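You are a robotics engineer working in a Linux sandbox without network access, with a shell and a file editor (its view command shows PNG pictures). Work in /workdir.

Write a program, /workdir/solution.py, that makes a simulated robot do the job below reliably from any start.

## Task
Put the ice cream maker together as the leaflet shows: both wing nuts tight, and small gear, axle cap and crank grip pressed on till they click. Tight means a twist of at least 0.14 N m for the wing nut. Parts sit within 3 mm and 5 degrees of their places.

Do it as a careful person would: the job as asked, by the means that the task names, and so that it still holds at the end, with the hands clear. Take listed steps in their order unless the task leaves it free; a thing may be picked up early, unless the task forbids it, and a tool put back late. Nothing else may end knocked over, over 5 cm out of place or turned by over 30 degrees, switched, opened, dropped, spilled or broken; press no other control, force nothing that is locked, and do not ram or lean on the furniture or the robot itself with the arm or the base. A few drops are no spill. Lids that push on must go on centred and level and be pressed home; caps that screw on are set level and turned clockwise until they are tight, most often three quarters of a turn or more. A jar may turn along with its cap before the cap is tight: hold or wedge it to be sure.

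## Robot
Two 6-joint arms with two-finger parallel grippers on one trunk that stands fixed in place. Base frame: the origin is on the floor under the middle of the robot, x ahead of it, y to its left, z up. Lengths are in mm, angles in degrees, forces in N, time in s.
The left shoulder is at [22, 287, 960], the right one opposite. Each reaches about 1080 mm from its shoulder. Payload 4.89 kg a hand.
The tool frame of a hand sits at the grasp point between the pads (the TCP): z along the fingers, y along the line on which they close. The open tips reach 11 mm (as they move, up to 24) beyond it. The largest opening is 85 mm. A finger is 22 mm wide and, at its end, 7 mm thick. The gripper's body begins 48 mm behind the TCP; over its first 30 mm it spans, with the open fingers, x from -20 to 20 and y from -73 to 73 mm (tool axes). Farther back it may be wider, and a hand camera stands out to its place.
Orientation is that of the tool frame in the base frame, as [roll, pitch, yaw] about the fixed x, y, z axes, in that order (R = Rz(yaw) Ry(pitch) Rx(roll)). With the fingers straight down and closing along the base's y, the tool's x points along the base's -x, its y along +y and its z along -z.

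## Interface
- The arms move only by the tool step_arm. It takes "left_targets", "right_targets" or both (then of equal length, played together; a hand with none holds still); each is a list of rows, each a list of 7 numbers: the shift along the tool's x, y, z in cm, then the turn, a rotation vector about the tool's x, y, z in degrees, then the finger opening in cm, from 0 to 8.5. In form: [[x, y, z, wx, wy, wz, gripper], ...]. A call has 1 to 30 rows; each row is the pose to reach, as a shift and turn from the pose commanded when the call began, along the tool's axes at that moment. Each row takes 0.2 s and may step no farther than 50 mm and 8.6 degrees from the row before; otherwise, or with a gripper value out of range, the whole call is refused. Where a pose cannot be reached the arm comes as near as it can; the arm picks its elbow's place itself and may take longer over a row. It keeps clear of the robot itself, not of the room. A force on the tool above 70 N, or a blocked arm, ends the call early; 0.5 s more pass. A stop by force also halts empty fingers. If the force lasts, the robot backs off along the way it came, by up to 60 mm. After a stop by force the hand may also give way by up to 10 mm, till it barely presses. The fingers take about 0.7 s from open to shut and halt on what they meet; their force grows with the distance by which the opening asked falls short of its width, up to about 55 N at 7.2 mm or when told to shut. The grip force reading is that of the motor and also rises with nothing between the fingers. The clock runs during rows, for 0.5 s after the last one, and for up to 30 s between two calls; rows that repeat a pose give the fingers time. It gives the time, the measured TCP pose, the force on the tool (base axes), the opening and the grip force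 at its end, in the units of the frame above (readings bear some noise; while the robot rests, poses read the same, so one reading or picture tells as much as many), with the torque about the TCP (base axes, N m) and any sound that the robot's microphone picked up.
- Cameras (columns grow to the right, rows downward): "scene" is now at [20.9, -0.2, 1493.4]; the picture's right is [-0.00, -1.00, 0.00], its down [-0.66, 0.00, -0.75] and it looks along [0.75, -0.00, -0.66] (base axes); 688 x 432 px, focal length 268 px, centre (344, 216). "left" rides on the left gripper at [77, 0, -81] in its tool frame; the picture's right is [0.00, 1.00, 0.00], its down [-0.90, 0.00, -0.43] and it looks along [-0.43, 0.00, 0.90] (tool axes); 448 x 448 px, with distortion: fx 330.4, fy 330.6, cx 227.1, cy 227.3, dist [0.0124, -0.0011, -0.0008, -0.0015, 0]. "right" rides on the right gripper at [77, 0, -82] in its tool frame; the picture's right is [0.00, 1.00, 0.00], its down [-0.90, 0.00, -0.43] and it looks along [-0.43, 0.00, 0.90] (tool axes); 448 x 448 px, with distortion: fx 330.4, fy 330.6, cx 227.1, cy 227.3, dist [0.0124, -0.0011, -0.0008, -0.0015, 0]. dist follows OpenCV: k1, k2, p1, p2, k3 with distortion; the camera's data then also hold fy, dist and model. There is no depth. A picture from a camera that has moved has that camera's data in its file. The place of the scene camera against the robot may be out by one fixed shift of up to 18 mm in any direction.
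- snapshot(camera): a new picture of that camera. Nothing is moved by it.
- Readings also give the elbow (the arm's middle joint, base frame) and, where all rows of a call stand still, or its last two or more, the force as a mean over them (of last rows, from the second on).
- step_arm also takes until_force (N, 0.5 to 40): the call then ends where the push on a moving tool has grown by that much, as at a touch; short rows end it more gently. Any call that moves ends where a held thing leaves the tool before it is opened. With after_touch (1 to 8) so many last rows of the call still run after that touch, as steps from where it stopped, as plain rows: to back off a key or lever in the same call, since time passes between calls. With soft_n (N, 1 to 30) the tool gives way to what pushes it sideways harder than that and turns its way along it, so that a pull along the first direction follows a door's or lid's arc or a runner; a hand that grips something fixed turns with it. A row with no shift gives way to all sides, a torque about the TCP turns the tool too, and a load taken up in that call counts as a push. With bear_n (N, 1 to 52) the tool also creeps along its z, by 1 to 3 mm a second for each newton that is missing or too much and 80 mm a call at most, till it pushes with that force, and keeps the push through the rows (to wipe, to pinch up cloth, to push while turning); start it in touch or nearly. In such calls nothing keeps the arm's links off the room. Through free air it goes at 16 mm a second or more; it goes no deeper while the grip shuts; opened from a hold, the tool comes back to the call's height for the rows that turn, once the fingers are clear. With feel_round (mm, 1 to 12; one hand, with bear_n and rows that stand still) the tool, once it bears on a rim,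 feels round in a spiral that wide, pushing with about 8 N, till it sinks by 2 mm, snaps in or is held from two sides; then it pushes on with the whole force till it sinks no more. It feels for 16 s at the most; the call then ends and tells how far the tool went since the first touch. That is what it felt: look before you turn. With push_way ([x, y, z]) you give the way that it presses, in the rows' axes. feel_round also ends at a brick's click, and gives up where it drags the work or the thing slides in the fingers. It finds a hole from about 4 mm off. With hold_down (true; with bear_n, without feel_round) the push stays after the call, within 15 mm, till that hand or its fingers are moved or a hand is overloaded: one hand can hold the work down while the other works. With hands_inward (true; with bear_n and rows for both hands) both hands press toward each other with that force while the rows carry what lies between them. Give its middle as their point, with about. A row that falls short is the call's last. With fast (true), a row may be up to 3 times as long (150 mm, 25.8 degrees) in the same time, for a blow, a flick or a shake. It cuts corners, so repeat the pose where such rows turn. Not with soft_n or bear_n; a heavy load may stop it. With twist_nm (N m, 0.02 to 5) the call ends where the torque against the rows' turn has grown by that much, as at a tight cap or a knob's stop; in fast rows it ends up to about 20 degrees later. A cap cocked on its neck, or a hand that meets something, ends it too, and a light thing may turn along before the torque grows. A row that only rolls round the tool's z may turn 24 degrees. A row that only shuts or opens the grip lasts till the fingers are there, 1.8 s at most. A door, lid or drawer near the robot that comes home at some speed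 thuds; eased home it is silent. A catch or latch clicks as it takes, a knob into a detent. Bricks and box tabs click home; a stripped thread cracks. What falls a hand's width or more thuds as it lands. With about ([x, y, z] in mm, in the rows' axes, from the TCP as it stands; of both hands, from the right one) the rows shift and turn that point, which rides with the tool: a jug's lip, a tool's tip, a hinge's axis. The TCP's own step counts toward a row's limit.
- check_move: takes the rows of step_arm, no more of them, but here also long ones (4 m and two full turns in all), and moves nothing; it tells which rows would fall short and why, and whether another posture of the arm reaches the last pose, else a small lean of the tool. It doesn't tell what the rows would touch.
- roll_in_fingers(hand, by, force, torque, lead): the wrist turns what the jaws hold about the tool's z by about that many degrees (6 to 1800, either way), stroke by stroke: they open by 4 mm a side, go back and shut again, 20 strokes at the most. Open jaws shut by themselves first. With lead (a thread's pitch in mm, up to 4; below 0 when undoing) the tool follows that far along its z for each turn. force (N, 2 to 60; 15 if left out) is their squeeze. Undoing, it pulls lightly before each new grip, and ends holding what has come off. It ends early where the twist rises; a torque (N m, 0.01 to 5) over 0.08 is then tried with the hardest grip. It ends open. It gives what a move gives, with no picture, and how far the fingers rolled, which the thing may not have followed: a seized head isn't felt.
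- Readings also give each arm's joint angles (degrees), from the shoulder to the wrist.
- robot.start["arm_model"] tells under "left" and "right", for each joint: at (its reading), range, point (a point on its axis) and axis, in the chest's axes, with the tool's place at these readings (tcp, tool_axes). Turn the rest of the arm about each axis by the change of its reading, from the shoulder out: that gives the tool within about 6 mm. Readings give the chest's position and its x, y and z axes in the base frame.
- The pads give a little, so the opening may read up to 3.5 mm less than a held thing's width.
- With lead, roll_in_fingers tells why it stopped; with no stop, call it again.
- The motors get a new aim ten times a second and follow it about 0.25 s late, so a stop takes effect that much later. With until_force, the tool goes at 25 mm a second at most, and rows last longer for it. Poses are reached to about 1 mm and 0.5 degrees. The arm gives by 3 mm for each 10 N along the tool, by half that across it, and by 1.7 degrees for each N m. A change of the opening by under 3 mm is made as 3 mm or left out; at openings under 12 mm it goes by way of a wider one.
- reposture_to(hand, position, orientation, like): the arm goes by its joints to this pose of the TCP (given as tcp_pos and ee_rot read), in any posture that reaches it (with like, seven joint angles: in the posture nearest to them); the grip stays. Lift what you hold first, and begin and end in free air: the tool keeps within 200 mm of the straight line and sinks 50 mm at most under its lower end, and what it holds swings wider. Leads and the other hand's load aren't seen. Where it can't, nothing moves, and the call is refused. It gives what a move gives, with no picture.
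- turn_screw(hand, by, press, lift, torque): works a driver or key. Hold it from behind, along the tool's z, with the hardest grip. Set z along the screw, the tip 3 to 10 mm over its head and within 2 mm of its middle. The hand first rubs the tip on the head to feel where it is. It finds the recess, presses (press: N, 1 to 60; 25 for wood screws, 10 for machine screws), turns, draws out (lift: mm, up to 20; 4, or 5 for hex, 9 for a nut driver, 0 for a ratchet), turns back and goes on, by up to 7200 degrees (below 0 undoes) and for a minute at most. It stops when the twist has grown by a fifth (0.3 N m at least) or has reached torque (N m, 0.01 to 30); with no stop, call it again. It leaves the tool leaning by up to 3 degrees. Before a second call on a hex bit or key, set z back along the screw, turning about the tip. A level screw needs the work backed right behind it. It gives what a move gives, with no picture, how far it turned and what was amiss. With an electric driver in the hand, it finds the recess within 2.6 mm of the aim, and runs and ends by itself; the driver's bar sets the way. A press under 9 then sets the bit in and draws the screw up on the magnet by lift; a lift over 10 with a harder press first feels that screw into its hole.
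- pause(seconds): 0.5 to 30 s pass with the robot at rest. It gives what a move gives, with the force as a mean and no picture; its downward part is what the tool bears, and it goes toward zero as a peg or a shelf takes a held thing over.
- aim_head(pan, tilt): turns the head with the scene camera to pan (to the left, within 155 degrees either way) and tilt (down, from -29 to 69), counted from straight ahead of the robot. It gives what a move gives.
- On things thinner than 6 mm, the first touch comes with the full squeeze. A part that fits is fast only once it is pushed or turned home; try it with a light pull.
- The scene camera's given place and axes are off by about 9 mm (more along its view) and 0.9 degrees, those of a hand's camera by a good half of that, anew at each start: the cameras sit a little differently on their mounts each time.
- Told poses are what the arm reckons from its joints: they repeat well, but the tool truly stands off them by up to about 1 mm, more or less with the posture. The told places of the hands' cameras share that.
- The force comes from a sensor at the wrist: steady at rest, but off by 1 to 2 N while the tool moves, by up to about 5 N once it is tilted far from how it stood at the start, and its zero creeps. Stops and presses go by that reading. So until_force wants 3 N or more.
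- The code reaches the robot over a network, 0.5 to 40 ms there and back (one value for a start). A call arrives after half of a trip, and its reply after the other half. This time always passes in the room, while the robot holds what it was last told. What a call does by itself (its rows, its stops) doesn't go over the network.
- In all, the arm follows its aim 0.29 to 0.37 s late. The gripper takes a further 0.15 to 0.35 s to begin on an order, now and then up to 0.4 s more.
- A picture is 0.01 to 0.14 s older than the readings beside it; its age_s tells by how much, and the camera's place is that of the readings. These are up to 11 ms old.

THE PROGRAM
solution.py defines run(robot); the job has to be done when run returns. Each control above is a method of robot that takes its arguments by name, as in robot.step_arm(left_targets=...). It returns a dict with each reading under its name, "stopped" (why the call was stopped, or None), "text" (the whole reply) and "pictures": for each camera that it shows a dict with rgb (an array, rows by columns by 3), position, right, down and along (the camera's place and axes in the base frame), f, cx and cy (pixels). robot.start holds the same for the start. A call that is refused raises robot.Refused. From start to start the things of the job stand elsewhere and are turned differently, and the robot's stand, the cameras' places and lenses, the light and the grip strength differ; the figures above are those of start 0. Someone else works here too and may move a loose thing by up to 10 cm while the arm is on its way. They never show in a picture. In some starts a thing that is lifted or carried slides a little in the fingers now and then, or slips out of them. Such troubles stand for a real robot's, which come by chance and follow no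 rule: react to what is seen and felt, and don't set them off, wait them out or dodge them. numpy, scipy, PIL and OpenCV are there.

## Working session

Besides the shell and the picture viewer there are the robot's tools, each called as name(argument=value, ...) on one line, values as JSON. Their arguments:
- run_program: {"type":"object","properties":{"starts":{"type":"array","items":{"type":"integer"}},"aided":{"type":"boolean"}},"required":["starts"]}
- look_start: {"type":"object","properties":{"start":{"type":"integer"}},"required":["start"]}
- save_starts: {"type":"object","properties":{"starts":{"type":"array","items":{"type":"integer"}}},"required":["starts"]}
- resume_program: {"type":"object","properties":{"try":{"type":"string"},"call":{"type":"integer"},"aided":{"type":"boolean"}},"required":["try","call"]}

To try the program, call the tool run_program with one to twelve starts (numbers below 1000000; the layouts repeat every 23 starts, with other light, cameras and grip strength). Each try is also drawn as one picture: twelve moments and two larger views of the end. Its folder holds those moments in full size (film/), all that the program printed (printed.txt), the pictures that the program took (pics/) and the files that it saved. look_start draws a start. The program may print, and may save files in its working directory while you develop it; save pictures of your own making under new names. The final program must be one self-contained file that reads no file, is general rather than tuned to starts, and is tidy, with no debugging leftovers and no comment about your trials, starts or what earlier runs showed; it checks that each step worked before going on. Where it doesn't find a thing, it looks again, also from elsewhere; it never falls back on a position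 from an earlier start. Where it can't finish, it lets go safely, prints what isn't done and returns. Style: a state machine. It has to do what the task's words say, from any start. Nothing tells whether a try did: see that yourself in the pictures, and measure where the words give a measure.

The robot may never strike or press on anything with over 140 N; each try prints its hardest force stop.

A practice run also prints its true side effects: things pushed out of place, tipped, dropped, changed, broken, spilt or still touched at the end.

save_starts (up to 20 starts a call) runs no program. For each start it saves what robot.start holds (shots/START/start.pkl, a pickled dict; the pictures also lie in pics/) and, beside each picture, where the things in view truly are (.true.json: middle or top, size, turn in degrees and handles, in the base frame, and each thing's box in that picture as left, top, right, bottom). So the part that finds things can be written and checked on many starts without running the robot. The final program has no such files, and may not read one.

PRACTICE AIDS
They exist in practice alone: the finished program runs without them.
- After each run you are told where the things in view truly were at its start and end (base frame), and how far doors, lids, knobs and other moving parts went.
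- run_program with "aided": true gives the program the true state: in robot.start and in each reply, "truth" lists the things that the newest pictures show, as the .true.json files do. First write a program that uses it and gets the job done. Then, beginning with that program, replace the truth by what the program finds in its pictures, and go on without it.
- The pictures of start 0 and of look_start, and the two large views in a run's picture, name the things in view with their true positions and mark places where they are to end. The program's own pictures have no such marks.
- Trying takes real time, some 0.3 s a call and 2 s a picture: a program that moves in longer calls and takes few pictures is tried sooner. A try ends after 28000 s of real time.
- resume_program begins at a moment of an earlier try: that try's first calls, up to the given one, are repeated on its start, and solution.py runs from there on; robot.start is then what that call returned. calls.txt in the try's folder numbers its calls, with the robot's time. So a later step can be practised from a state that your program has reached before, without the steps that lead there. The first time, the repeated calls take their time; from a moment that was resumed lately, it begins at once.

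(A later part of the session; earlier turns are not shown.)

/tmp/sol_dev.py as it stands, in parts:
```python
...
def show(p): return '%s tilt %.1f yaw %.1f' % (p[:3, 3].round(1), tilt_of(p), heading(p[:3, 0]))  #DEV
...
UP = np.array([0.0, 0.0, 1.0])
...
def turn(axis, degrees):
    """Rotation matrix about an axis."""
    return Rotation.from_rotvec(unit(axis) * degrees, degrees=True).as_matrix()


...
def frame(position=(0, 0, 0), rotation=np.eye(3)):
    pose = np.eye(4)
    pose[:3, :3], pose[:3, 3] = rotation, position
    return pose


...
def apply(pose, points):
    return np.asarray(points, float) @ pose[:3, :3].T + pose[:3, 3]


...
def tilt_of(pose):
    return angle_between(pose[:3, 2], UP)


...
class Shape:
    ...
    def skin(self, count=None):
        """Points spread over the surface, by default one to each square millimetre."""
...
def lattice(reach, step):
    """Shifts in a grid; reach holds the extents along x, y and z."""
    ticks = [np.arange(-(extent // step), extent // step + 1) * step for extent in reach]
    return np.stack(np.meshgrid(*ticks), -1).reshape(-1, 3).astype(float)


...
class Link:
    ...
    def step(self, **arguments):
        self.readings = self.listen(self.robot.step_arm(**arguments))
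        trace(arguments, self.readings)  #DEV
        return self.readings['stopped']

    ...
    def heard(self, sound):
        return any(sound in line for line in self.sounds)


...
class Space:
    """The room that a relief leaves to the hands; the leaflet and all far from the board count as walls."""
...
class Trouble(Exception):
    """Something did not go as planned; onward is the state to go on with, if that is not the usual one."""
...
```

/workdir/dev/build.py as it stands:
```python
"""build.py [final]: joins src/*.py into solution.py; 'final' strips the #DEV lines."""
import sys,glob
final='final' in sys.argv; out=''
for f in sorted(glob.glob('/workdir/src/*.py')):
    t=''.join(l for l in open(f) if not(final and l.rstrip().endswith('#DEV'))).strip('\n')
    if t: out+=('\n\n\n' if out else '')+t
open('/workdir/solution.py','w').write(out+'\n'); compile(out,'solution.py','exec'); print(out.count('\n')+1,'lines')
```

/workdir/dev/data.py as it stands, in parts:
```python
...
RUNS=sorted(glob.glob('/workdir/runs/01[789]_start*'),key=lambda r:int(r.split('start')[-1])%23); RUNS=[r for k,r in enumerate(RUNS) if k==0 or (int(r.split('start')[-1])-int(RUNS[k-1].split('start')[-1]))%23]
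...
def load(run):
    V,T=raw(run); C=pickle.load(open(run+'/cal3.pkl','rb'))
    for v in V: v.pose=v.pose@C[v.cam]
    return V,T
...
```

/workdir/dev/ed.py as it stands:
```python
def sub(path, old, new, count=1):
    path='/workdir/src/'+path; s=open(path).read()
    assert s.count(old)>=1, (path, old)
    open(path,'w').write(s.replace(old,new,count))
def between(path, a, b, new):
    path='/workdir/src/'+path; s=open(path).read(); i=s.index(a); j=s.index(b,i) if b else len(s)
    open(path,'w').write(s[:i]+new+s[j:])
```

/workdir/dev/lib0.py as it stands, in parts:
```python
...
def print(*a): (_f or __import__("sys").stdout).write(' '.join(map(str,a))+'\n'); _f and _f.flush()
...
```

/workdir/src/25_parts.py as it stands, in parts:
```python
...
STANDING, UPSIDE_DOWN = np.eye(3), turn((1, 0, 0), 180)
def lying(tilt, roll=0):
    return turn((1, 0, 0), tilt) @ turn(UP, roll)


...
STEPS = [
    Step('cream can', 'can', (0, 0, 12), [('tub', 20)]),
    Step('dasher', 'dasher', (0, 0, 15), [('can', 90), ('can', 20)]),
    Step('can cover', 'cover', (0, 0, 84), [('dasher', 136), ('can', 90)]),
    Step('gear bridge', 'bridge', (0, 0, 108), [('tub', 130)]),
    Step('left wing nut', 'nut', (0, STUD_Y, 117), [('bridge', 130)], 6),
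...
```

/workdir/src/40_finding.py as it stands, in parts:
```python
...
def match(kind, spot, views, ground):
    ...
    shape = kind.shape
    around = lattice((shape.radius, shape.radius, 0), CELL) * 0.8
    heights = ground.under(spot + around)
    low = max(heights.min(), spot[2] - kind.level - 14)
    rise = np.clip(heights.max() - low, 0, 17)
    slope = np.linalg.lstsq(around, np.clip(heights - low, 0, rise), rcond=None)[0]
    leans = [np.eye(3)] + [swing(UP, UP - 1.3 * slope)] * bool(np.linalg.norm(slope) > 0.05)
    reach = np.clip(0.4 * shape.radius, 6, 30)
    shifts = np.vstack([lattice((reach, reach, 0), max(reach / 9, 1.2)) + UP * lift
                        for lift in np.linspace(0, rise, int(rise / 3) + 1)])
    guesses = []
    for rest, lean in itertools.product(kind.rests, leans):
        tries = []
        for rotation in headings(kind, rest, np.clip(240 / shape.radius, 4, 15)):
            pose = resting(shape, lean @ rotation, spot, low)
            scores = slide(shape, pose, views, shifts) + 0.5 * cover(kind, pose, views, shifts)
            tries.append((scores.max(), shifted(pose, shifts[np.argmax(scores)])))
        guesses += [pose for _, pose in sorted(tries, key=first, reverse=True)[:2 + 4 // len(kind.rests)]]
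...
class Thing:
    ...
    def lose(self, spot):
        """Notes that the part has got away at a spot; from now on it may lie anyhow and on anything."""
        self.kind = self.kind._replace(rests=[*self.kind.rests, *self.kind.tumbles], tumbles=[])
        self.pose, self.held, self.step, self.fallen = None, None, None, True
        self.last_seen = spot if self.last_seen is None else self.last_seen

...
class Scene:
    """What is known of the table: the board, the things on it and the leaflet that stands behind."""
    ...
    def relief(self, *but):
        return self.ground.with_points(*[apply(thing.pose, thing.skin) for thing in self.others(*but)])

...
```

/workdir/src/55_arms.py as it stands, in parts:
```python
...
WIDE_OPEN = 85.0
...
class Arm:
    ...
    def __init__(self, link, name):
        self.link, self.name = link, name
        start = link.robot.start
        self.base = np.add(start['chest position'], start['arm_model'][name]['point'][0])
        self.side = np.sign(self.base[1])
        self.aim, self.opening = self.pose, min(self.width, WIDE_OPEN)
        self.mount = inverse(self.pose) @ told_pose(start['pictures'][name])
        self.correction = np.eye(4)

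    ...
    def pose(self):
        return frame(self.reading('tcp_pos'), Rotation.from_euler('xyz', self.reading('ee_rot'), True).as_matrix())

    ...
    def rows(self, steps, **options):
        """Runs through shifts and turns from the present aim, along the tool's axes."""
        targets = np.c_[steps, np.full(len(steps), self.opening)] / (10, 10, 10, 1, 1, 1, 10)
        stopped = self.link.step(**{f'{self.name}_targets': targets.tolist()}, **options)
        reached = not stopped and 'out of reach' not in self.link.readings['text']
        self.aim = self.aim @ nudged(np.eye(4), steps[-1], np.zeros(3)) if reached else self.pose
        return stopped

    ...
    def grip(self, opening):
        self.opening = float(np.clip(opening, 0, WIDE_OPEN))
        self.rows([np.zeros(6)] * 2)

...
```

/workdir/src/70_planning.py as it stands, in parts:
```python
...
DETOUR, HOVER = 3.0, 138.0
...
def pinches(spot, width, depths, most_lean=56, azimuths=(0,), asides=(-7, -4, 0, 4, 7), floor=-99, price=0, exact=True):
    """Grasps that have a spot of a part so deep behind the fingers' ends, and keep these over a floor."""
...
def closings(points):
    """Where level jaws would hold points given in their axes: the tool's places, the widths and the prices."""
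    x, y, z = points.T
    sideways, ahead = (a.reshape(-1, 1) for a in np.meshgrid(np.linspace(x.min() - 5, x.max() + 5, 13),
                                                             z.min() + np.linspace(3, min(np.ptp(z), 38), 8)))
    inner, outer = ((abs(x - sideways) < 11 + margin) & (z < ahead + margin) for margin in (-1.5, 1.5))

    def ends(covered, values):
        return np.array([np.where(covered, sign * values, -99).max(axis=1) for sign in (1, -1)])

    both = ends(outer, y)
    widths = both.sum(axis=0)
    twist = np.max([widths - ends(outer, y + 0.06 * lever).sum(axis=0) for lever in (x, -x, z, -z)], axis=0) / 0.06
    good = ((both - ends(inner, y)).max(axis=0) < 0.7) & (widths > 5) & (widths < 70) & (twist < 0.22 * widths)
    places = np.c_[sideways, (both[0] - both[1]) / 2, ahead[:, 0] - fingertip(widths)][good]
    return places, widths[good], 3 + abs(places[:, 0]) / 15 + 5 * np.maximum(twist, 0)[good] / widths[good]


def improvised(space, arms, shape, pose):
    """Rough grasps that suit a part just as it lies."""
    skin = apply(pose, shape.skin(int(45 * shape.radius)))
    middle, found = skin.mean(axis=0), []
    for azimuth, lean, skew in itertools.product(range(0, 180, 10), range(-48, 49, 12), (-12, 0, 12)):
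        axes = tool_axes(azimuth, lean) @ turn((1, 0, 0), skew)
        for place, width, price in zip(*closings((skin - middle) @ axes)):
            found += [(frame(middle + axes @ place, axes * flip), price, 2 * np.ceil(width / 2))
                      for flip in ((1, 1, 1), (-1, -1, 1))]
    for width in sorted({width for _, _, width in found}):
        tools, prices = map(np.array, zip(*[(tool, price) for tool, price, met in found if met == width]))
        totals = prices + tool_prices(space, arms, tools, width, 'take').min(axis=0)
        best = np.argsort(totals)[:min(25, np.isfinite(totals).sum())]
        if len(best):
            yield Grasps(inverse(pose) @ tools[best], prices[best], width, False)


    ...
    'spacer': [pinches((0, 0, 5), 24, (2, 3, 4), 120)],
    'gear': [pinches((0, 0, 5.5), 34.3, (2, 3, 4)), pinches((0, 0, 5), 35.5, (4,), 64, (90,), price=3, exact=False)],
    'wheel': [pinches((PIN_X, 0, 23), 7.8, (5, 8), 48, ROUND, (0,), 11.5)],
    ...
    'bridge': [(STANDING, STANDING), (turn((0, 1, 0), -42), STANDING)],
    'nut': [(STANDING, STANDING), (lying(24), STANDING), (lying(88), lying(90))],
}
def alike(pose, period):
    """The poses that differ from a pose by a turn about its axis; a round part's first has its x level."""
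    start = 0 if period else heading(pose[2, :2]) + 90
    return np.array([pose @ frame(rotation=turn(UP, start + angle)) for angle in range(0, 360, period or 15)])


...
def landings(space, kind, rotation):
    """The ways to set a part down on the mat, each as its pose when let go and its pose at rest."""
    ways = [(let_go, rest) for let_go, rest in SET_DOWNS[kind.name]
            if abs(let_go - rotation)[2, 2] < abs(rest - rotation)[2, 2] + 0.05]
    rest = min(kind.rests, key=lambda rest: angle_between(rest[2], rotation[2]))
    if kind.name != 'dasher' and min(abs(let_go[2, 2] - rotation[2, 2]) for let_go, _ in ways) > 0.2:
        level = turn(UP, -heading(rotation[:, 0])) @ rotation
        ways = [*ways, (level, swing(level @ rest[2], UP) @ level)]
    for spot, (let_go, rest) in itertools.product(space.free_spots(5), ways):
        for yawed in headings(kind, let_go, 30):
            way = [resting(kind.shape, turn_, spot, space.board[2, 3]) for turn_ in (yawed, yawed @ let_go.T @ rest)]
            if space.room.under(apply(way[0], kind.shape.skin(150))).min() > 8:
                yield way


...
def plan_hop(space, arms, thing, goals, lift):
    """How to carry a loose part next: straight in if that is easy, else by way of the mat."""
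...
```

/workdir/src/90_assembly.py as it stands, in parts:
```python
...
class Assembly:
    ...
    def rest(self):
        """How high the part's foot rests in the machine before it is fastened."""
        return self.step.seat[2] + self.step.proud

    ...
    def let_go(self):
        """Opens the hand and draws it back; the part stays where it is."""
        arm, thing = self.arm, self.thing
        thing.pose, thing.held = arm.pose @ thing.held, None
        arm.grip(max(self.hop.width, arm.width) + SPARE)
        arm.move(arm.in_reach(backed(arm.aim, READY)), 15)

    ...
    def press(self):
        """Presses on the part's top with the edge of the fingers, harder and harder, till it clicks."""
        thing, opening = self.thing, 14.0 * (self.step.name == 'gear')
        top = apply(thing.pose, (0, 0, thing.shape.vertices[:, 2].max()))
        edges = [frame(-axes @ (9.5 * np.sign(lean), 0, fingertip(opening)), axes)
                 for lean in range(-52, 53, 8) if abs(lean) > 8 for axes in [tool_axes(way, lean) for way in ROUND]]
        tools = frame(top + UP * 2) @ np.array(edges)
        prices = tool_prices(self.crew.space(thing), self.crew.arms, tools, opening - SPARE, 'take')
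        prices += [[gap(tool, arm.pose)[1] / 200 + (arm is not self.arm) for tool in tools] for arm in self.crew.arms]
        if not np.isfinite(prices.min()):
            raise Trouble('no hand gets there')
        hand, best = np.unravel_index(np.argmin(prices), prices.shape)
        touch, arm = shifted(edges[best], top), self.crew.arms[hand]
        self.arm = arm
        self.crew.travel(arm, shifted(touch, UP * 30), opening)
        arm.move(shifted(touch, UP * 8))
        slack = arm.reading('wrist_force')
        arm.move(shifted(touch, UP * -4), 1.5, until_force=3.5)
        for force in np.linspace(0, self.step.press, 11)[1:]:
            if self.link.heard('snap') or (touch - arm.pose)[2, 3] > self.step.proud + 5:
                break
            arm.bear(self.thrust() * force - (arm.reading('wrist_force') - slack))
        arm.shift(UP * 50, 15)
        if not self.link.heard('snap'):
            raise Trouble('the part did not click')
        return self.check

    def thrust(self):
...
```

```bash
cd /workdir && cat src/10_geometry.py src/30_vision.py src/00_head.py src/05_dev.py src/99_dev.py
```

```text
# ---------------------------------------------------------------- geometry

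UP = np.array([0.0, 0.0, 1.0])


def unit(v):
    v = np.asarray(v, float)
    return v / np.maximum(np.linalg.norm(v, axis=-1, keepdims=True), 1e-12)


def dot(a, b):
    return np.sum(a * b, axis=-1)


def turn(axis, degrees):
    """Rotation matrix about an axis."""
    return Rotation.from_rotvec(unit(axis) * degrees, degrees=True).as_matrix()


def rotvec(matrix):
    return Rotation.from_matrix(matrix).as_rotvec(degrees=True)


def angle_between(a, b):
    return np.degrees(np.arccos(np.clip(unit(a) @ unit(b), -1, 1)))


def swing(a, b):
    """The shortest rotation that takes direction a to direction b."""
    axis = np.cross(a, b)
    if np.linalg.norm(axis) < 1e-9:
        axis = np.cross(a, (0.3, 0.5, 0.8))
    return turn(axis, angle_between(a, b))


def heading(v):
    return np.degrees(np.arctan2(v[1], v[0]))


def wrap(degrees, period=360.0):
    return (degrees + period / 2) % period - period / 2


def frame(position=(0, 0, 0), rotation=np.eye(3)):
    pose = np.eye(4)
    pose[:3, :3], pose[:3, 3] = rotation, position
    return pose


def inverse(pose):
    return frame(-pose[:3, :3].T @ pose[:3, 3], pose[:3, :3].T)


def apply(pose, points):
    return np.asarray(points, float) @ pose[:3, :3].T + pose[:3, 3]


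def shifted(pose, shift):
    return frame(pose[:3, 3] + shift, pose[:3, :3])


def turned(pose, rotation, about):
    return frame(about + rotation @ (pose[:3, 3] - about), rotation @ pose[:3, :3])


def upright(pose):
    return frame(pose[:3, 3], turn(UP, heading(pose[:3, 0])))


def tilt_of(pose):
    return angle_between(pose[:3, 2], UP)


def circle(radius, count=24):
    a = np.arange(count) * 2 * np.pi / count
    return radius * np.c_[np.cos(a), np.sin(a)]


def loft(rings, closed=False):
    """Vertices and triangles of the skin over rings of equally many points."""
    rings = np.asarray(rings, float)
    count, n = rings.shape[:2]
    i, j = np.arange(n), (np.arange(n) + 1) % n
    faces = []
    for k in range(count if closed else count - 1):
        a, b = k * n, (k + 1) % count * n
        faces += [np.c_[a + i, a + j, b + j], np.c_[a + i, b + j, b + i]]
    vertices = rings.reshape(-1, 3)
    if not closed:
        low, top = np.full(n, len(vertices)), (count - 1) * n
        faces += [np.c_[low, j, i], np.c_[low + 1, top + i, top + j]]
        vertices = np.vstack([vertices, rings[0].mean(0), rings[-1].mean(0)])
    return vertices, np.vstack(faces)


def lathe(profile, at=(0, 0), closed=False, count=24):
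    """A round solid from (radius, height) pairs that run up its outside."""
    return loft([np.c_[circle(r, count) + at, np.full(count, z)] for r, z in profile], closed)


def rod(radius, low, high, at=(0, 0), count=16):
    return lathe([(radius, low), (radius, high)], at, count=count)


def prism(outline, low, high, hub=None):
    """A solid over a counter-clockwise outline that is star-shaped about the hub or its mean."""
    vertices, faces = loft([np.c_[outline, np.full(len(outline), z)] for z in (low, high)])
    if hub is not None:
        vertices[-2:, :2] = hub
    return vertices, faces


def box(x, y, z):
    (x0, x1), (y0, y1) = sorted(x), sorted(y)
    return prism([(x0, y0), (x1, y0), (x1, y1), (x0, y1)], *z)


def placed(solid, pose):
    return apply(pose, solid[0]), solid[1]


class Shape:
    """A union of solids, with the edges that can show as lines in a picture."""

    def __init__(self, *solids):
        starts = np.cumsum([0] + [len(v) for v, _ in solids])
        self.vertices = np.vstack([v for v, _ in solids])
        self.faces = np.vstack([f + s for (_, f), s in zip(solids, starts)])
        a, b, c = self.vertices[self.faces.T]
        self.normals = unit(np.cross(b - a, c - a))
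        pairs = np.sort(np.vstack([self.faces[:, k] for k in ([0, 1], [1, 2], [2, 0])]), axis=1)
        order = np.lexsort(pairs.T)
        sides = (order % len(self.faces)).reshape(-1, 2)
        bend = np.einsum('ij,ij->i', *self.normals[sides.T])
        bent = bend < 0.9999
        self.edges, self.sides, self.sharp = pairs[order[::2]][bent], sides[bent], bend[bent] < 0.72
        self.middle = (self.vertices.min(0) + self.vertices.max(0)) / 2
        self.radius = np.linalg.norm(self.vertices - self.middle, axis=1).max()

    def skin(self, count=None):
        """Points spread over the surface, by default one to each square millimetre."""
        a, b, c = self.vertices[self.faces.T]
        area = np.cumsum(np.linalg.norm(np.cross(b - a, c - a), axis=1) / 2)
        k = np.arange(count or int(area[-1])) + 0.5
        face = np.searchsorted(area, k * area[-1] / len(k))
        out, across = np.sqrt(k * 0.7548777 % 1)[:, None], (k * 0.5698403 % 1)[:, None]
        return a[face] + out * (b - a)[face] + out * across * (c - b)[face]

    def facing(self, eye):
        return np.einsum('ij,ij->i', self.normals, eye - self.vertices[self.faces[:, 0]]) > 0
# ---------------------------------------------------------------- pictures and outline fitting

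def told_pose(picture):
    left, _, right = np.linalg.svd(np.c_[picture['right'], picture['down'], picture['along']])
    return frame(picture['position'], left @ right)


def look_up(image, pixels):
    return cv2.remap(image, pixels.astype(np.float32), None, cv2.INTER_LINEAR)


class View:
    """A picture with its camera's pose; blockers are (shape, pose) pairs that may hide things."""

    def __init__(self, picture, pose, tool=None, hand=()):
        self.picture, self.pose, self.tool, self.hand, self.blockers = picture, pose, tool, list(hand), list(hand)
        self.rgb, self.colours = np.asarray(picture['rgb'], np.float32), None
        self.focal = np.array([picture['f'], picture.get('fy', picture['f'])], float)
        self.centre = np.array([picture['cx'], picture['cy']], float)
        self.lens = np.array(picture.get('dist', np.zeros(5)), float)
        self.size = np.array(self.rgb.shape[1::-1])
        self.smooth = cv2.GaussianBlur(self.rgb, (0, 0), 0.6)
        level = self.smooth.mean(axis=2, keepdims=True) + 40
        dx, dy = (cv2.Scharr(self.smooth, -1, *order) / (32 * level) for order in ((1, 0), (0, 1)))
        lines = np.stack([dot(dx, dx), dot(dx, dy), dot(dy, dy)], -1)
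        self.lines = cv2.GaussianBlur(lines / (lines[..., :1] + lines[..., 2:] + 0.05 ** 2), (0, 0), 0.8)

    @property
    def eye(self):
        return self.pose[:3, 3]

    def project(self, points):
        """Pixels and depths of points in the base frame."""
        local = (np.asarray(points, float) - self.eye) @ self.pose[:3, :3]
        depth = np.maximum(local[..., 2], 1.0)
        x, y = local[..., 0] / depth, local[..., 1] / depth
        k1, k2, p1, p2, _ = self.lens
        near = x * x + y * y < 2
        r2 = near * (x * x + y * y)
        gain = 1 + r2 * (k1 + k2 * r2)
        u = x * gain + near * (2 * p1 * x * y + p2 * (r2 + 2 * x * x))
        v = y * gain + near * (2 * p2 * x * y + p1 * (r2 + 2 * y * y))
        return np.stack([u, v], -1) * self.focal + self.centre, depth

    def inside(self, pixels, margin=3):
        return np.all((pixels > margin) & (pixels < self.size - 1 - margin), axis=-1)

    def sample(self, pixels):
        return cv2.remap(self.smooth, pixels.astype(np.float32), None, cv2.INTER_CUBIC,
                         borderMode=cv2.BORDER_REPLICATE)

    def hidden(self, points, things):
        """Which points lie behind a face of the given (shape, pose) pairs."""
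        rays = points - self.eye
        length = np.linalg.norm(rays, axis=1)
        rays = rays / length[:, None]
        covered = np.zeros(len(points), bool)
        for shape, pose in things:
            to_middle = apply(pose, shape.middle) - self.eye
            along = np.clip(rays @ to_middle, 0, length)
            close = np.linalg.norm(rays * along[:, None] - to_middle, axis=1) < shape.radius
            close = np.flatnonzero(close & ~covered)
            if len(close) == 0:
                continue
            eye = apply(inverse(pose), self.eye)
            front = shape.facing(eye)
            a, b, c = shape.vertices[shape.faces[front].T] - eye
            local = rays[close] @ pose[:3, :3]
            ray, face = np.nonzero((local @ np.cross(a, b).T < 0) & (local @ np.cross(b, c).T < 0)
                                   & (local @ np.cross(c, a).T < 0))
            normal = shape.normals[front][face]
            reach = np.einsum('ij,ij->i', normal, a[face]) / np.einsum('ij,ij->i', normal, local[ray])
            covered[close[ray[reach < length[close[ray]] - 0.4]]] = True
        return covered

    def outline(self, shape, pose, count=160):
        """Points on the lines that a shape would show: places, pixels, normals in the picture."""
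        front = shape.facing(apply(inverse(pose), self.eye))[shape.sides]
        lines = shape.edges[(front[:, 0] != front[:, 1]) | (shape.sharp & front[:, 0])]
        ends = apply(pose, shape.vertices)[lines]
        pixels, _ = self.project(ends)
        step = pixels[:, 1] - pixels[:, 0]
        length = np.clip(np.linalg.norm(step, axis=1), 1e-6, 500)
        total = np.cumsum(length)
        count = int(min(count, total[-1] / 1.5)) + 1
        spot = (np.arange(count) + 0.5) * total[-1] / count
        line = np.searchsorted(total, spot)
        share = 1 - (total[line] - spot) / length[line]
        points = ends[line, 0] + share[:, None] * (ends[line, 1] - ends[line, 0])
        pixels, depth = self.project(points)
        keep = self.inside(pixels) & (depth > 20)
        keep[keep] = ~self.hidden(points[keep], [(shape, pose)] + self.blockers)
        return points[keep], pixels[keep], unit(step[line[keep]][:, ::-1] * (1, -1))

    def edge_profile(self, pixels, normals, reach):
        """Offsets along the normals, and how strongly a line runs across each offset."""
        offsets = np.arange(-2 * reach - 1, 2 * reach + 2) / 2
        spots = pixels[:, None] + offsets[:, None] * normals[:, None]
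        side = normals[:, None, ::-1] * (0.8, -0.8)
        one, other = self.sample(spots + side), self.sample(spots - side)
        mean = (one + other) / 2
        across = np.linalg.norm(mean[:, 2:] - mean[:, :-2], axis=2)
        lengthwise = np.linalg.norm(one - other, axis=2)[:, 1:-1] / 1.6
        return offsets[1:-1], np.maximum(across - lengthwise, 0) / (mean[:, 1:-1].mean(axis=2) + 40)

    def edges_near(self, pixels, normals, reach):
        """For each outline point, the offset of the likeliest edge and its trust from 0 to 1."""
        offsets, strength = self.edge_profile(pixels, normals, reach)
        before, here, after = strength[:, :-2], strength[:, 1:-1], strength[:, 2:]
        trust = (here >= before) * (here >= after) * here ** 2 / (here ** 2 + 0.07 ** 2)
        best = np.argmax(trust * here ** 0.3 * np.exp(-(offsets[1:-1] / reach) ** 2), axis=1)
        before, here, after, trust = (a[np.arange(len(best)), best] for a in (before, here, after, trust))
        nudge = 0.25 * (after - before) / np.maximum(2 * here - before - after, 1e-6)
        return offsets[1:-1][best] + np.clip(nudge, -0.25, 0.25), trust

    def gradient(self, points, normals):
        """How far each point's pixel goes along its normal for a shift of the point."""
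        local = (points - self.eye) @ self.pose[:3, :3]
        slope = np.c_[normals, -np.einsum('ij,ij->i', normals, local[:, :2]) / local[:, 2]]
        return slope * (self.focal[0] / local[:, 2:]) @ self.pose[:3, :3].T


def nudged(pose, numbers, about):
    """A pose after a shift and a turn about a point, given as six numbers."""
    return shifted(turned(pose, Rotation.from_rotvec(numbers[3:], degrees=True).as_matrix(), about), numbers[:3])


def sightings(view, shape, pose, reach, count):
    """Outline points, their offsets to the nearest edges, these edges' weights and the slopes."""
    points, pixels, normals = view.outline(shape, pose, count)
    if len(points) < 4:
        return np.zeros((0, 3)), np.zeros(0), np.zeros(0), np.zeros((0, 3))
    offsets, trust = view.edges_near(pixels, normals, reach)
    return points, offsets, trust * min(2, 80 / len(points)), view.gradient(points, normals)


def slopes(points, gradient, about):
    return np.c_[gradient, np.radians(np.cross(points - about, gradient))]


def robust_step(matrix, offsets, weights, stiffness, so_far, reach):
    """The least-squares step that heeds the edges that agree, against a spring to the first guess."""
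    step = np.zeros(matrix.shape[1])
    for scale in np.geomspace(reach, reach / 4, 6):
        heed = weights / (1 + ((offsets - matrix @ step) / scale) ** 2)
        step = np.linalg.solve(matrix.T @ (matrix * heed[:, None]) + stiffness,
                               matrix.T @ (heed * offsets) - stiffness @ so_far)
    return step


def fit(shape, pose, views, play, reaches=(4, 3, 2, 2), count=160, axes=np.eye(3), pivot=None):
    """Fits a pose to the edges in views; play is how far a pivot may shift along axes and turn about them."""
    basis = np.kron(np.eye(2), axes)
    stiffness, moved = basis @ np.diag(np.array(play, float) ** -2) @ basis.T, np.zeros(6)
    for reach in reaches:
        about = apply(pose, shape.middle if pivot is None else pivot)
        seen = [sightings(view, shape, pose, reach, count) for view in views]
        points, offsets, weights, gradient = map(np.concatenate, zip(*seen))
        step = robust_step(slopes(points, gradient, about), offsets, weights, stiffness, moved, reach)
        pose, moved = nudged(pose, step, about), moved + step
    return pose


def agreement(shape, pose, views):
    """The share of a shape's lines that lie on edges in the views."""
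    hits, count = 0.0, 12
    for view in views:
        points, pixels, normals = view.outline(shape, pose, 400)
        if len(points) > 3:
            offsets, trust = view.edges_near(pixels, normals, 2)
            hits, count = hits + trust @ np.exp(-offsets ** 2), count + len(points)
    return hits / count


def slide(shape, pose, views, shifts, count=60):
    """How well a shape's lines meet edges after each of many small shifts."""
    total, seen = np.zeros(len(shifts)), 8
    for view in views:
        points, _, normals = view.outline(shape, pose, count)
        if len(points) < 4:
            continue
        xx, xy, yy = np.moveaxis(look_up(view.lines, view.project(points[:, None] + shifts)[0]), -1, 0)
        nx, ny = normals.T[..., None]
        total, seen = total + ((xx - yy) * (nx * nx - ny * ny) + 4 * xy * nx * ny).sum(axis=0), seen + len(points)
    return total / seen


def track(shape, pose, views, play, shifts, turned_poses=(), doubts=(0.06, 0.06), **how):
    """Refits a pose, and gives its agreement; one that is shifted or turned far must be better by doubts."""
    slid = [(slide(shape, start, views, shifts), start) for start in (pose, *turned_poses)]
    fits = [(fit(shape, pose, views, play, count=240, **how), 0)]
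    for scores, start in sorted(slid, key=lambda pair: -pair[0].max())[:3]:
        far = fit(shape, shifted(start, shifts[np.argmax(scores)]), views, np.multiply(play, 3), count=240, **how)
        fits.append((far, doubts[start is not pose]))
    rated = [(agreement(shape, one, views), doubt, one) for one, doubt in fits]
    log('    track', np.array([r[:2] for r in rated]).T.round(2).tolist()) if doubts[0] > 0.1 else 0  #DEV
    score, _, pose = max(rated, key=lambda rating: rating[0] - rating[1])
    return score, pose


def spun(pose, axis, angles, about):
    return [turned(pose, turn(axis, angle), about) for angle in angles]


def lattice(reach, step):
    """Shifts in a grid; reach holds the extents along x, y and z."""
    ticks = [np.arange(-(extent // step), extent // step + 1) * step for extent in reach]
    return np.stack(np.meshgrid(*ticks), -1).reshape(-1, 3).astype(float)


def calibrate(views):
    """How a camera truly sits against its told pose, from the open fingers in its pictures."""
    mounts = np.array([inverse(view.tool) @ told_pose(view.picture) for view in views])
    mount = frame(mounts[:, :3, 3].mean(axis=0), Rotation.from_matrix(mounts[:, :3, :3]).mean().as_matrix())
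    still = View(dict(views[0].picture, rgb=16 * np.mean([np.sqrt(view.rgb) for view in views], axis=0)), mount)
    shifts = lattice((14, 14, 14), 1) * (1, 1, 2) @ mount[:3, :3].T
    scores = np.concatenate([slide(PADS, np.eye(4), [still], some, 100) for some in np.array_split(shifts, 8)])
    fits = []
    for roll, along in itertools.product((-0.8, 0, 0.8), (-4, -2, 0, 2, 4)):
        pads = turned(frame(shifts[np.argmax(scores)] + (0, 0, along)), turn(mount[:3, 2], roll), PADS.middle)
        for reach in (8, 6, 4, 3, 2):
            still.blockers = [(PAD_BACKS, pads)]
            pads = fit(PADS, pads, [still], (8, 8, 8, 0.7, 0.7, 0.7), (reach, reach), count=400)
        fits.append((agreement(PADS, pads, [still]), pads))
    pads = max(fits, key=first)[1]
    correction = inverse(mount) @ inverse(pads) @ mount
    log('calibrate', correction[:3, 3].round(1), rotvec(correction[:3, :3]).round(2), np.sort([f[0] for f in fits]).round(2))  #DEV
    return correction
"""Puts the ice cream maker together with two arms.

The hand cameras survey the table, calibrate themselves from these pictures and find the parts by
fitting models to their outlines. A state machine then takes the parts in the leaflet's order: it
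looks closely, plans a grasp, stands the part up first where need be, lines it up by sight, feels it
into place, screws or presses it fast and checks the result. Lengths are in mm, angles in degrees.
"""
import itertools
from collections import Counter, namedtuple
from operator import itemgetter

import cv2
import numpy as np
from scipy.spatial.transform import Rotation

first = itemgetter(0)
LOG, NOTES, CALLS, TRUTH = [], [], [0, 0.0], {}  #DEV
def log(*a): LOG.append(' '.join(str(x.round(2) if isinstance(x, np.ndarray) else round(float(x), 2) if isinstance(x, float) else x) for x in a))  #DEV
def show(p): return '%s tilt %.1f yaw %.1f' % (p[:3, 3].round(1), tilt_of(p), heading(p[:3, 0]))  #DEV
def describe(t): return '%s tilt %.1f yaw %.1f roll %.0f' % (t.middle.round(1), tilt_of(t.pose), heading(t.pose[:3, 0]), np.degrees(np.arcsin(t.pose[2, 0])))  #DEV
def note(tag, views, items): NOTES.append((len(LOG), tag, [(v.picture.get('n'), v.pose, v.tool, [(s.vertices.astype('f4'), s.faces.astype('i2'), p) for s, p in v.hand]) for v in views], [(s.vertices.astype('f4'), s.faces.astype('i2'), p) for s, p in items])); LOG[-1] += ' #%d' % (len(NOTES) - 1)  #DEV
def trace(a, r): h = 'left' if 'left_targets' in a else 'right'; LOG.append('    . %d [%s] %s n%d %s p%s F%s T%s w%s %s %s' % (CALLS[0], r['time'], h[0], len(a[h + '_targets']), {k: v for k, v in a.items() if 'targets' not in k} or '', r[h + '_tcp_pos'], r[h + '_wrist_force'], r[h + '_ft_torque'], r[h + '_width'], (r['stopped'] or '')[8:110], [l for l in r['text'].splitlines() if l.startswith('heard')] or ''))  #DEV
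np.set_printoptions(suppress=True, linewidth=200)  #DEV
def truth(thing): LOG.append('    truth ' + '; '.join('%s %s yaw %s tilt %s z %s' % (t['name'], t['centre'], t['yaw'], t['tilt'], t['foot_top_z']) for t in TRUTH.get('now') or [] if t['name'].endswith((thing.kind.name, 'tub'))))  #DEV
class Counted:  #DEV
    def __init__(s, r): s.r, s.start, s.Refused = r, r.start, r.Refused  #DEV
    def __getattr__(s, k):  #DEV
        def call(**a):  #DEV
            o = getattr(s.r, k)(**a); CALLS[0] += 1  #DEV
            if k == 'snapshot': TRUTH['now'] = o.get('truth')  #DEV
            return o  #DEV
        return call  #DEV
def run(robot):  #DEV
    import pickle, traceback, time  #DEV
    job = Assembly(Counted(robot)); t0 = time.process_time()  #DEV
    try: job.run()  #DEV
    except Exception: LOG.append(traceback.format_exc()); print(LOG[-1][-600:])  #DEV
    open('log.txt', 'w').write('\n'.join(LOG)); pickle.dump(NOTES, open('notes.pkl', 'wb'))  #DEV
```

```bash
cd /workdir && cp -r src dev/keep/src_035 && python3 - <<'EOF'
exec(open('dev/ed.py').read())
sub('70_planning.py', "skin = apply(pose, shape.skin(int(45 * shape.radius)))", "skin = apply(pose, shape.skin(len(shape.skin()) // 6 + 600))")
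sub('70_planning.py', "(widths < 70)", "(widths < 80)")
sub('55_arms.py', "np.full(len(steps), self.opening)]", "np.full(len(steps), min(self.opening, WIDE_OPEN))]")
sub('55_arms.py', "self.aim, self.opening = self.pose, min(self.width, WIDE_OPEN)", "self.aim, self.opening = self.pose, self.width")
sub('55_arms.py', "self.opening = float(np.clip(opening, 0, WIDE_OPEN))", "self.opening = max(opening, 0)")
sub('40_finding.py', """    shifts = np.vstack([lattice((reach, reach, 0), max(reach / 9, 1.2)) + UP * lift
                        for lift in np.linspace(0, rise, int(rise / 3) + 1)])""",
"""    lifts = {*np.linspace(0, rise, int(rise / 3) + 1), min(heights.max() - low, 45)}
    shifts = np.vstack([lattice((reach, reach, 0), max(reach / 9, 1.2)) + UP * lift for lift in lifts])""")
sub('70_planning.py', """    'nut': [(STANDING, STANDING), (lying(24)""", """    'gear': [(STANDING, STANDING), (lying(62, 90), STANDING)],
    'nut': [(STANDING, STANDING), (lying(24)""")
EOF
cat > /tmp/t_gear.py <<'EOF'
exec(open('/workdir/dev/t_drop.py').read().split("if __name__")[0])
for i in range(0,23,3):
    board,poses=pickle.load(open(RUNS[i]+'/scene.pkl','rb')); scene=Scene(board)
    for t,p in zip(scene.things,poses): t.pose=p
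    if scene.tub.pose[0,0]<0: scene.tub.pose=scene.tub.pose@frame(rotation=turn(UP,180))
    for st in STEPS[:9]:
        th=[t for t in scene.things if t.kind.name==st.name and not t.step][0]
        th.pose=scene.tub.pose@frame(st.seat); th.step=st
    p=th.pose; th.lose(th.middle); th.pose=p@frame(UP*10,UPSIDE_DOWN)@frame(rotation=turn(UP,7*i))
    seat=scene.tub.pose@frame(st.seat)@frame(UP*st.proud)
    goals=alike(seat,36); lift=max(HOVER,st.gates[0][1]+8)-st.seat[2]-st.proud+15
    t0=time.time(); hop=plan_hop(Space(scene.relief(th),scene.board,scene.leaflet),arms,th,goals,lift)
    lean=lambda p: tilt_of(p@hop.grasp@frame(rotation=UPSIDE_DOWN))
    print(i,'price %.1f'%hop.price,'w',hop.width,'lean %.0f'%lean(hop.start), hop.landing and (show(hop.landing[0]), show(hop.landing[1])),'%.0fs'%(time.time()-t0),flush=True)
EOF
python3 /tmp/t_gear.py
```

```text
0 price 9.1 w 36.0 lean 12 ('[ 706.6 -103.6  769. ] tilt 179.8 yaw -0.0', '[706.6 -98.6 776.1] tilt 90.0 yaw 0.2') 13s
3 price 9.3 w 36.0 lean 12 ('[ 762.3 -128.3  768.8] tilt 180.0 yaw 0.0', '[ 762.3 -123.3  775.9] tilt 90.0 yaw 0.0') 13s
6 price 9.3 w 36.0 lean 12 ('[755.9   3.  769.2] tilt 179.9 yaw 0.0', '[755.9   8.  776.3] tilt 90.0 yaw 0.0') 12s
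9 price 9.5 w 36.0 lean 12 ('[ 783.9 -392.4  769. ] tilt 179.9 yaw -0.0', '[ 783.9 -387.4  776.1] tilt 90.0 yaw 0.1') 13s
12 price 9.6 w 36.0 lean 24 ('[ 797.4 -256.3  768.8] tilt 179.9 yaw 0.0', '[ 797.4 -251.3  775.9] tilt 90.0 yaw 0.1') 12s
15 price 9.3 w 36.0 lean 12 ('[756.5  33.5 769.4] tilt 179.8 yaw 0.0', '[756.5  38.5 776.5] tilt 90.0 yaw -0.1') 12s
18 price 9.3 w 36.0 lean 0 ('[ 748.3 -139.8  768.7] tilt 179.9 yaw -0.0', '[ 748.3 -134.8  775.7] tilt 90.0 yaw -0.1') 13s
21 price 9.6 w 34.0 lean 24 ('[ 792.4 -295.   769. ] tilt 179.9 yaw -0.0', '[ 792.4 -290.   776.1] tilt 90.0 yaw -0.1') 13s
```

```bash
cd /workdir && python3 - <<'EOF'
exec(open('dev/ed.py').read())
sub('70_planning.py', """    if kind.name != 'dasher' and min(abs(let_go[2, 2] - rotation[2, 2]) for let_go, _ in ways) > 0.2:
""", """    unlisted = min(abs(let_go[2, 2] - rotation[2, 2]) for let_go, _ in ways) > 0.2
    if unlisted and kind.name != 'dasher' and rest[2] @ rotation[2] > 0.1:
""")
EOF
python3 /tmp/t_gear.py
```

```text
0 price 10.3 w 14.0 lean 48 ('[706.5 -99.1 774.6] tilt 62.0 yaw 90.0', '[ 706.6 -103.6  758.9] tilt 0.0 yaw 0.0') 13s
3 price 10.9 w 14.0 lean 49 ('[ 759.9 -124.4  774.4] tilt 62.0 yaw 120.0', '[ 762.3 -128.3  758.7] tilt 0.0 yaw 30.0') 13s
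6 price 10.8 w 34.0 lean 49 ('[906.4 343.2 774.9] tilt 62.0 yaw 90.0', '[906.5 338.7 759.2] tilt 0.0 yaw 0.0') 13s
9 price 11.1 w 30.0 lean 48 ('[855.9 128.1 774.6] tilt 62.0 yaw 90.0', '[856.  123.5 759. ] tilt 0.0 yaw 0.0') 13s
12 price 11.5 w 24.0 lean 48 ('[907.1 293.8 774.4] tilt 62.0 yaw 90.0', '[907.2 289.2 758.7] tilt 0.0 yaw 0.0') 12s
15 price 10.6 w 30.0 lean 49 ('[754.  161.6 775. ] tilt 62.0 yaw -120.0', '[756.2 165.6 759.3] tilt 0.0 yaw 150.0') 12s
18 price 10.0 w 14.0 lean 48 ('[ 748.1 -144.4  774.3] tilt 62.0 yaw -90.0', '[ 748.  -139.8  758.6] tilt 0.0 yaw 180.0') 12s
21 price 10.6 w 34.0 lean 48 ('[899.6 285.6 774.7] tilt 62.0 yaw 90.0', '[899.8 281.1 759. ] tilt 0.0 yaw 0.0') 12s
```

```bash
cd /workdir && python3 - <<'EOF'
exec(open('dev/ed.py').read())
sub('70_planning.py', "'gear': [pinches((0, 0, 5.5), 34.3, (2, 3, 4)), pinches((0, 0, 5), 35.5, (4,), 64, (90,), price=3, exact=False)],",
 "'gear': [pinches((0, 0, 5.5), 34.3, (2, 3, 4)), pinches((0, 0, 5), 34.3, (4,), 176, price=2, exact=False),\n             pinches((0, 0, 5), 35.5, (4,), 64, (90,), price=3, exact=False)],")
EOF
python3 /tmp/t_gear.py
```

```text
0 price 9.3 w 34.3 lean 60 ('[704.    6.5 774.6] tilt 62.0 yaw -120.0', '[706.2  10.5 758.9] tilt 0.0 yaw 150.0') 6s
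3 price 9.9 w 34.3 lean 60 ('[753.8  11.8 774.4] tilt 62.0 yaw -120.0', '[756.   15.8 758.7] tilt 0.0 yaw 150.0') 6s
6 price 9.8 w 34.3 lean 60 ('[906.4 343.2 774.9] tilt 62.0 yaw 90.0', '[906.5 338.7 759.2] tilt 0.0 yaw 0.0') 6s
9 price 9.3 w 34.3 lean 60 ('[ 783.7 -397.   774.6] tilt 62.0 yaw -90.0', '[ 783.6 -392.4  759. ] tilt 0.0 yaw 180.0') 7s
12 price 10.1 w 34.3 lean 60 ('[ 797.3 -251.9  774.4] tilt 62.0 yaw 90.0', '[ 797.4 -256.4  758.7] tilt 0.0 yaw 0.0') 6s
15 price 9.6 w 34.3 lean 60 ('[900.3 386.1 775. ] tilt 62.0 yaw 90.0', '[900.4 381.5 759.3] tilt 0.0 yaw 0.0') 6s
18 price 9.1 w 34.3 lean 60 ('[856.6 392.6 774.3] tilt 62.0 yaw 90.0', '[856.7 388.  758.6] tilt 0.0 yaw 0.0') 7s
21 price 10.1 w 34.3 lean 60 ('[763.8 344.8 774.7] tilt 62.0 yaw 60.0', '[761.7 340.8 759. ] tilt 0.0 yaw -30.0') 6s
```

```bash
cd /workdir && python3 - <<'EOF'
exec(open('dev/ed.py').read())
sub('90_assembly.py', """        if not self.link.heard('snap'):
            raise Trouble('the part did not click')
        return self.check
""", """        if self.link.heard('snap'):
            return self.check
        if self.step.name == 'gear' and thing.fallen:
            thing.pose, thing.step = thing.pose @ frame(UP * 10, UPSIDE_DOWN), None
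            raise Trouble('the gear did not click; it looks alike from both sides and may be upside down', self.plan)
        raise Trouble('the part did not click')
""")
EOF
python3 dev/build.py && (python3 dev/dry.py 3 | grep -v "^The\|^Setback" | cut -c1-200 | tail -8) & 
cd /workdir; sleep 3; python3 dev/t_drop.py 0 24 | cut -c1-150; wait
```

```text
2075 lines
3 time 822.8 calls 438 cpu 43 hops 14 []
0 19 can price 8.2 w 80.0 abs [867. 133. 801.] rel [ 27. 134.] tilt 90 8s
1 10 dasher price 0.9 w 9.6 abs [727. 204. 819.] rel [-112.  103.] tilt 0 0s
2 19 cover price 1.5 w 23.6 abs [787. 192. 770.] rel [-54. 192.] tilt 0 0s
3 18 bridge price 1.6 w 9.4 abs [ 879. -231.  778.] rel [  38. -331.] tilt 0 0s
4 16 nut price 29.5 w 14.0 abs [869.  61. 768.] rel [ 28. 111.] tilt 180 18s
5 15 nut price 19.2 w 32.0 abs [813. 234. 768.] rel [-77. 134.] tilt 148 22s
6 10 bush price 8.2 w 24 abs [919. 248. 771.] rel [ 80. 148.] tilt 90 10s
7 21 spacer price 3.3 w 24 abs [889. 393. 763.] rel [ -1. 393.] tilt 0 0s
8 16 gear price 1.5 w 34.3 abs [ 861. -392.  764.] rel [  20. -342.] tilt 0 0s
9 9 wheel price 1.5 w 7.8 abs [691. -83. 774.] rel [-149.  -32.] tilt 0 0s
10 17 cap price 10.4 w 18.2 abs [ 663. -315.  767.] rel [-177. -216.] tilt 180 12s
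11 3 grip price 1.4 w 22.6 abs [ 870. -279.  777.] rel [ -21. -229.] tilt 0 0s
12 14 can price 2.3 w 4.5 abs [875. 221. 801.] rel [ 35. 121.] tilt 90 0s
13 20 dasher price 1.0 w 9.6 abs [700.  23. 819.] rel [-139.   72.] tilt 0 0s
14 3 cover price 2.5 w 23.6 abs [925. 109. 769.] rel [ 35. 159.] tilt 0 0s
15 21 bridge price 1.2 w 9.4 abs [ 862. -219.  806.] rel [ -28. -219.] tilt 42 0s
16 12 nut price 9.0 w 9.2 abs [828. 216. 766.] rel [-61. 216.] tilt 90 5s
17 17 nut price 16.0 w 32.0 abs [917. 109. 767.] rel [ 76. 208.] tilt 148 20s
18 20 bush price 4.2 w 24 abs [818. 151. 771.] rel [-22. 201.] tilt 70 0s
19 13 spacer price 8.4 w 24 abs [796. 290. 771.] rel [-45. 191.] tilt 90 7s
20 20 gear price 1.5 w 34.3 abs [ 790. -428.  764.] rel [ -49. -379.] tilt 0 0s
21 6 wheel price 2.1 w 7.8 abs [759.  46. 774.] rel [-131.   -4.] tilt 0 0s
22 17 cap price 11.0 w 22.0 abs [ 843. -202.  768.] rel [   2. -102.] tilt 90 22s
23 0 grip price 2.2 w 22.6 abs [ 783. -319.  770.] rel [ -58. -269.] tilt 86 0s
```

```bash
cd /workdir && cp -r src dev/keep/src_036 && python3 dev/build.py final && awk 'length>120{print FILENAME": "FNR": "length}' solution.py; grep -n "DEV\|log(\|note(\|truth\|open(" solution.py; python3 - <<'EOF'
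import ast,re,collections
s=open('/workdir/solution.py').read(); t=ast.parse(s)
names=collections.Counter(re.findall(r'[A-Za-z_][A-Za-z_0-9]*',s))
defs=set()
for n in ast.walk(t):
    if isinstance(n,(ast.FunctionDef,ast.ClassDef)): defs.add(n.name)
    if isinstance(n,ast.Name) and isinstance(n.ctx,ast.Store): defs.add(n.id)
    if isinstance(n,ast.Attribute) and isinstance(n.ctx,ast.Store): defs.add(n.attr)
    if isinstance(n,ast.arg): defs.add(n.arg)
print('once:',[d for d in defs if names[d]==1])
EOF
```

```text
2026 lines
592:    red, green, blue = np.moveaxis(np.log(colours / (view.rgb.mean((0, 1)) + 10)), -1, 0)
601:    logs = np.log(view.smooth + 8)
once: []
```

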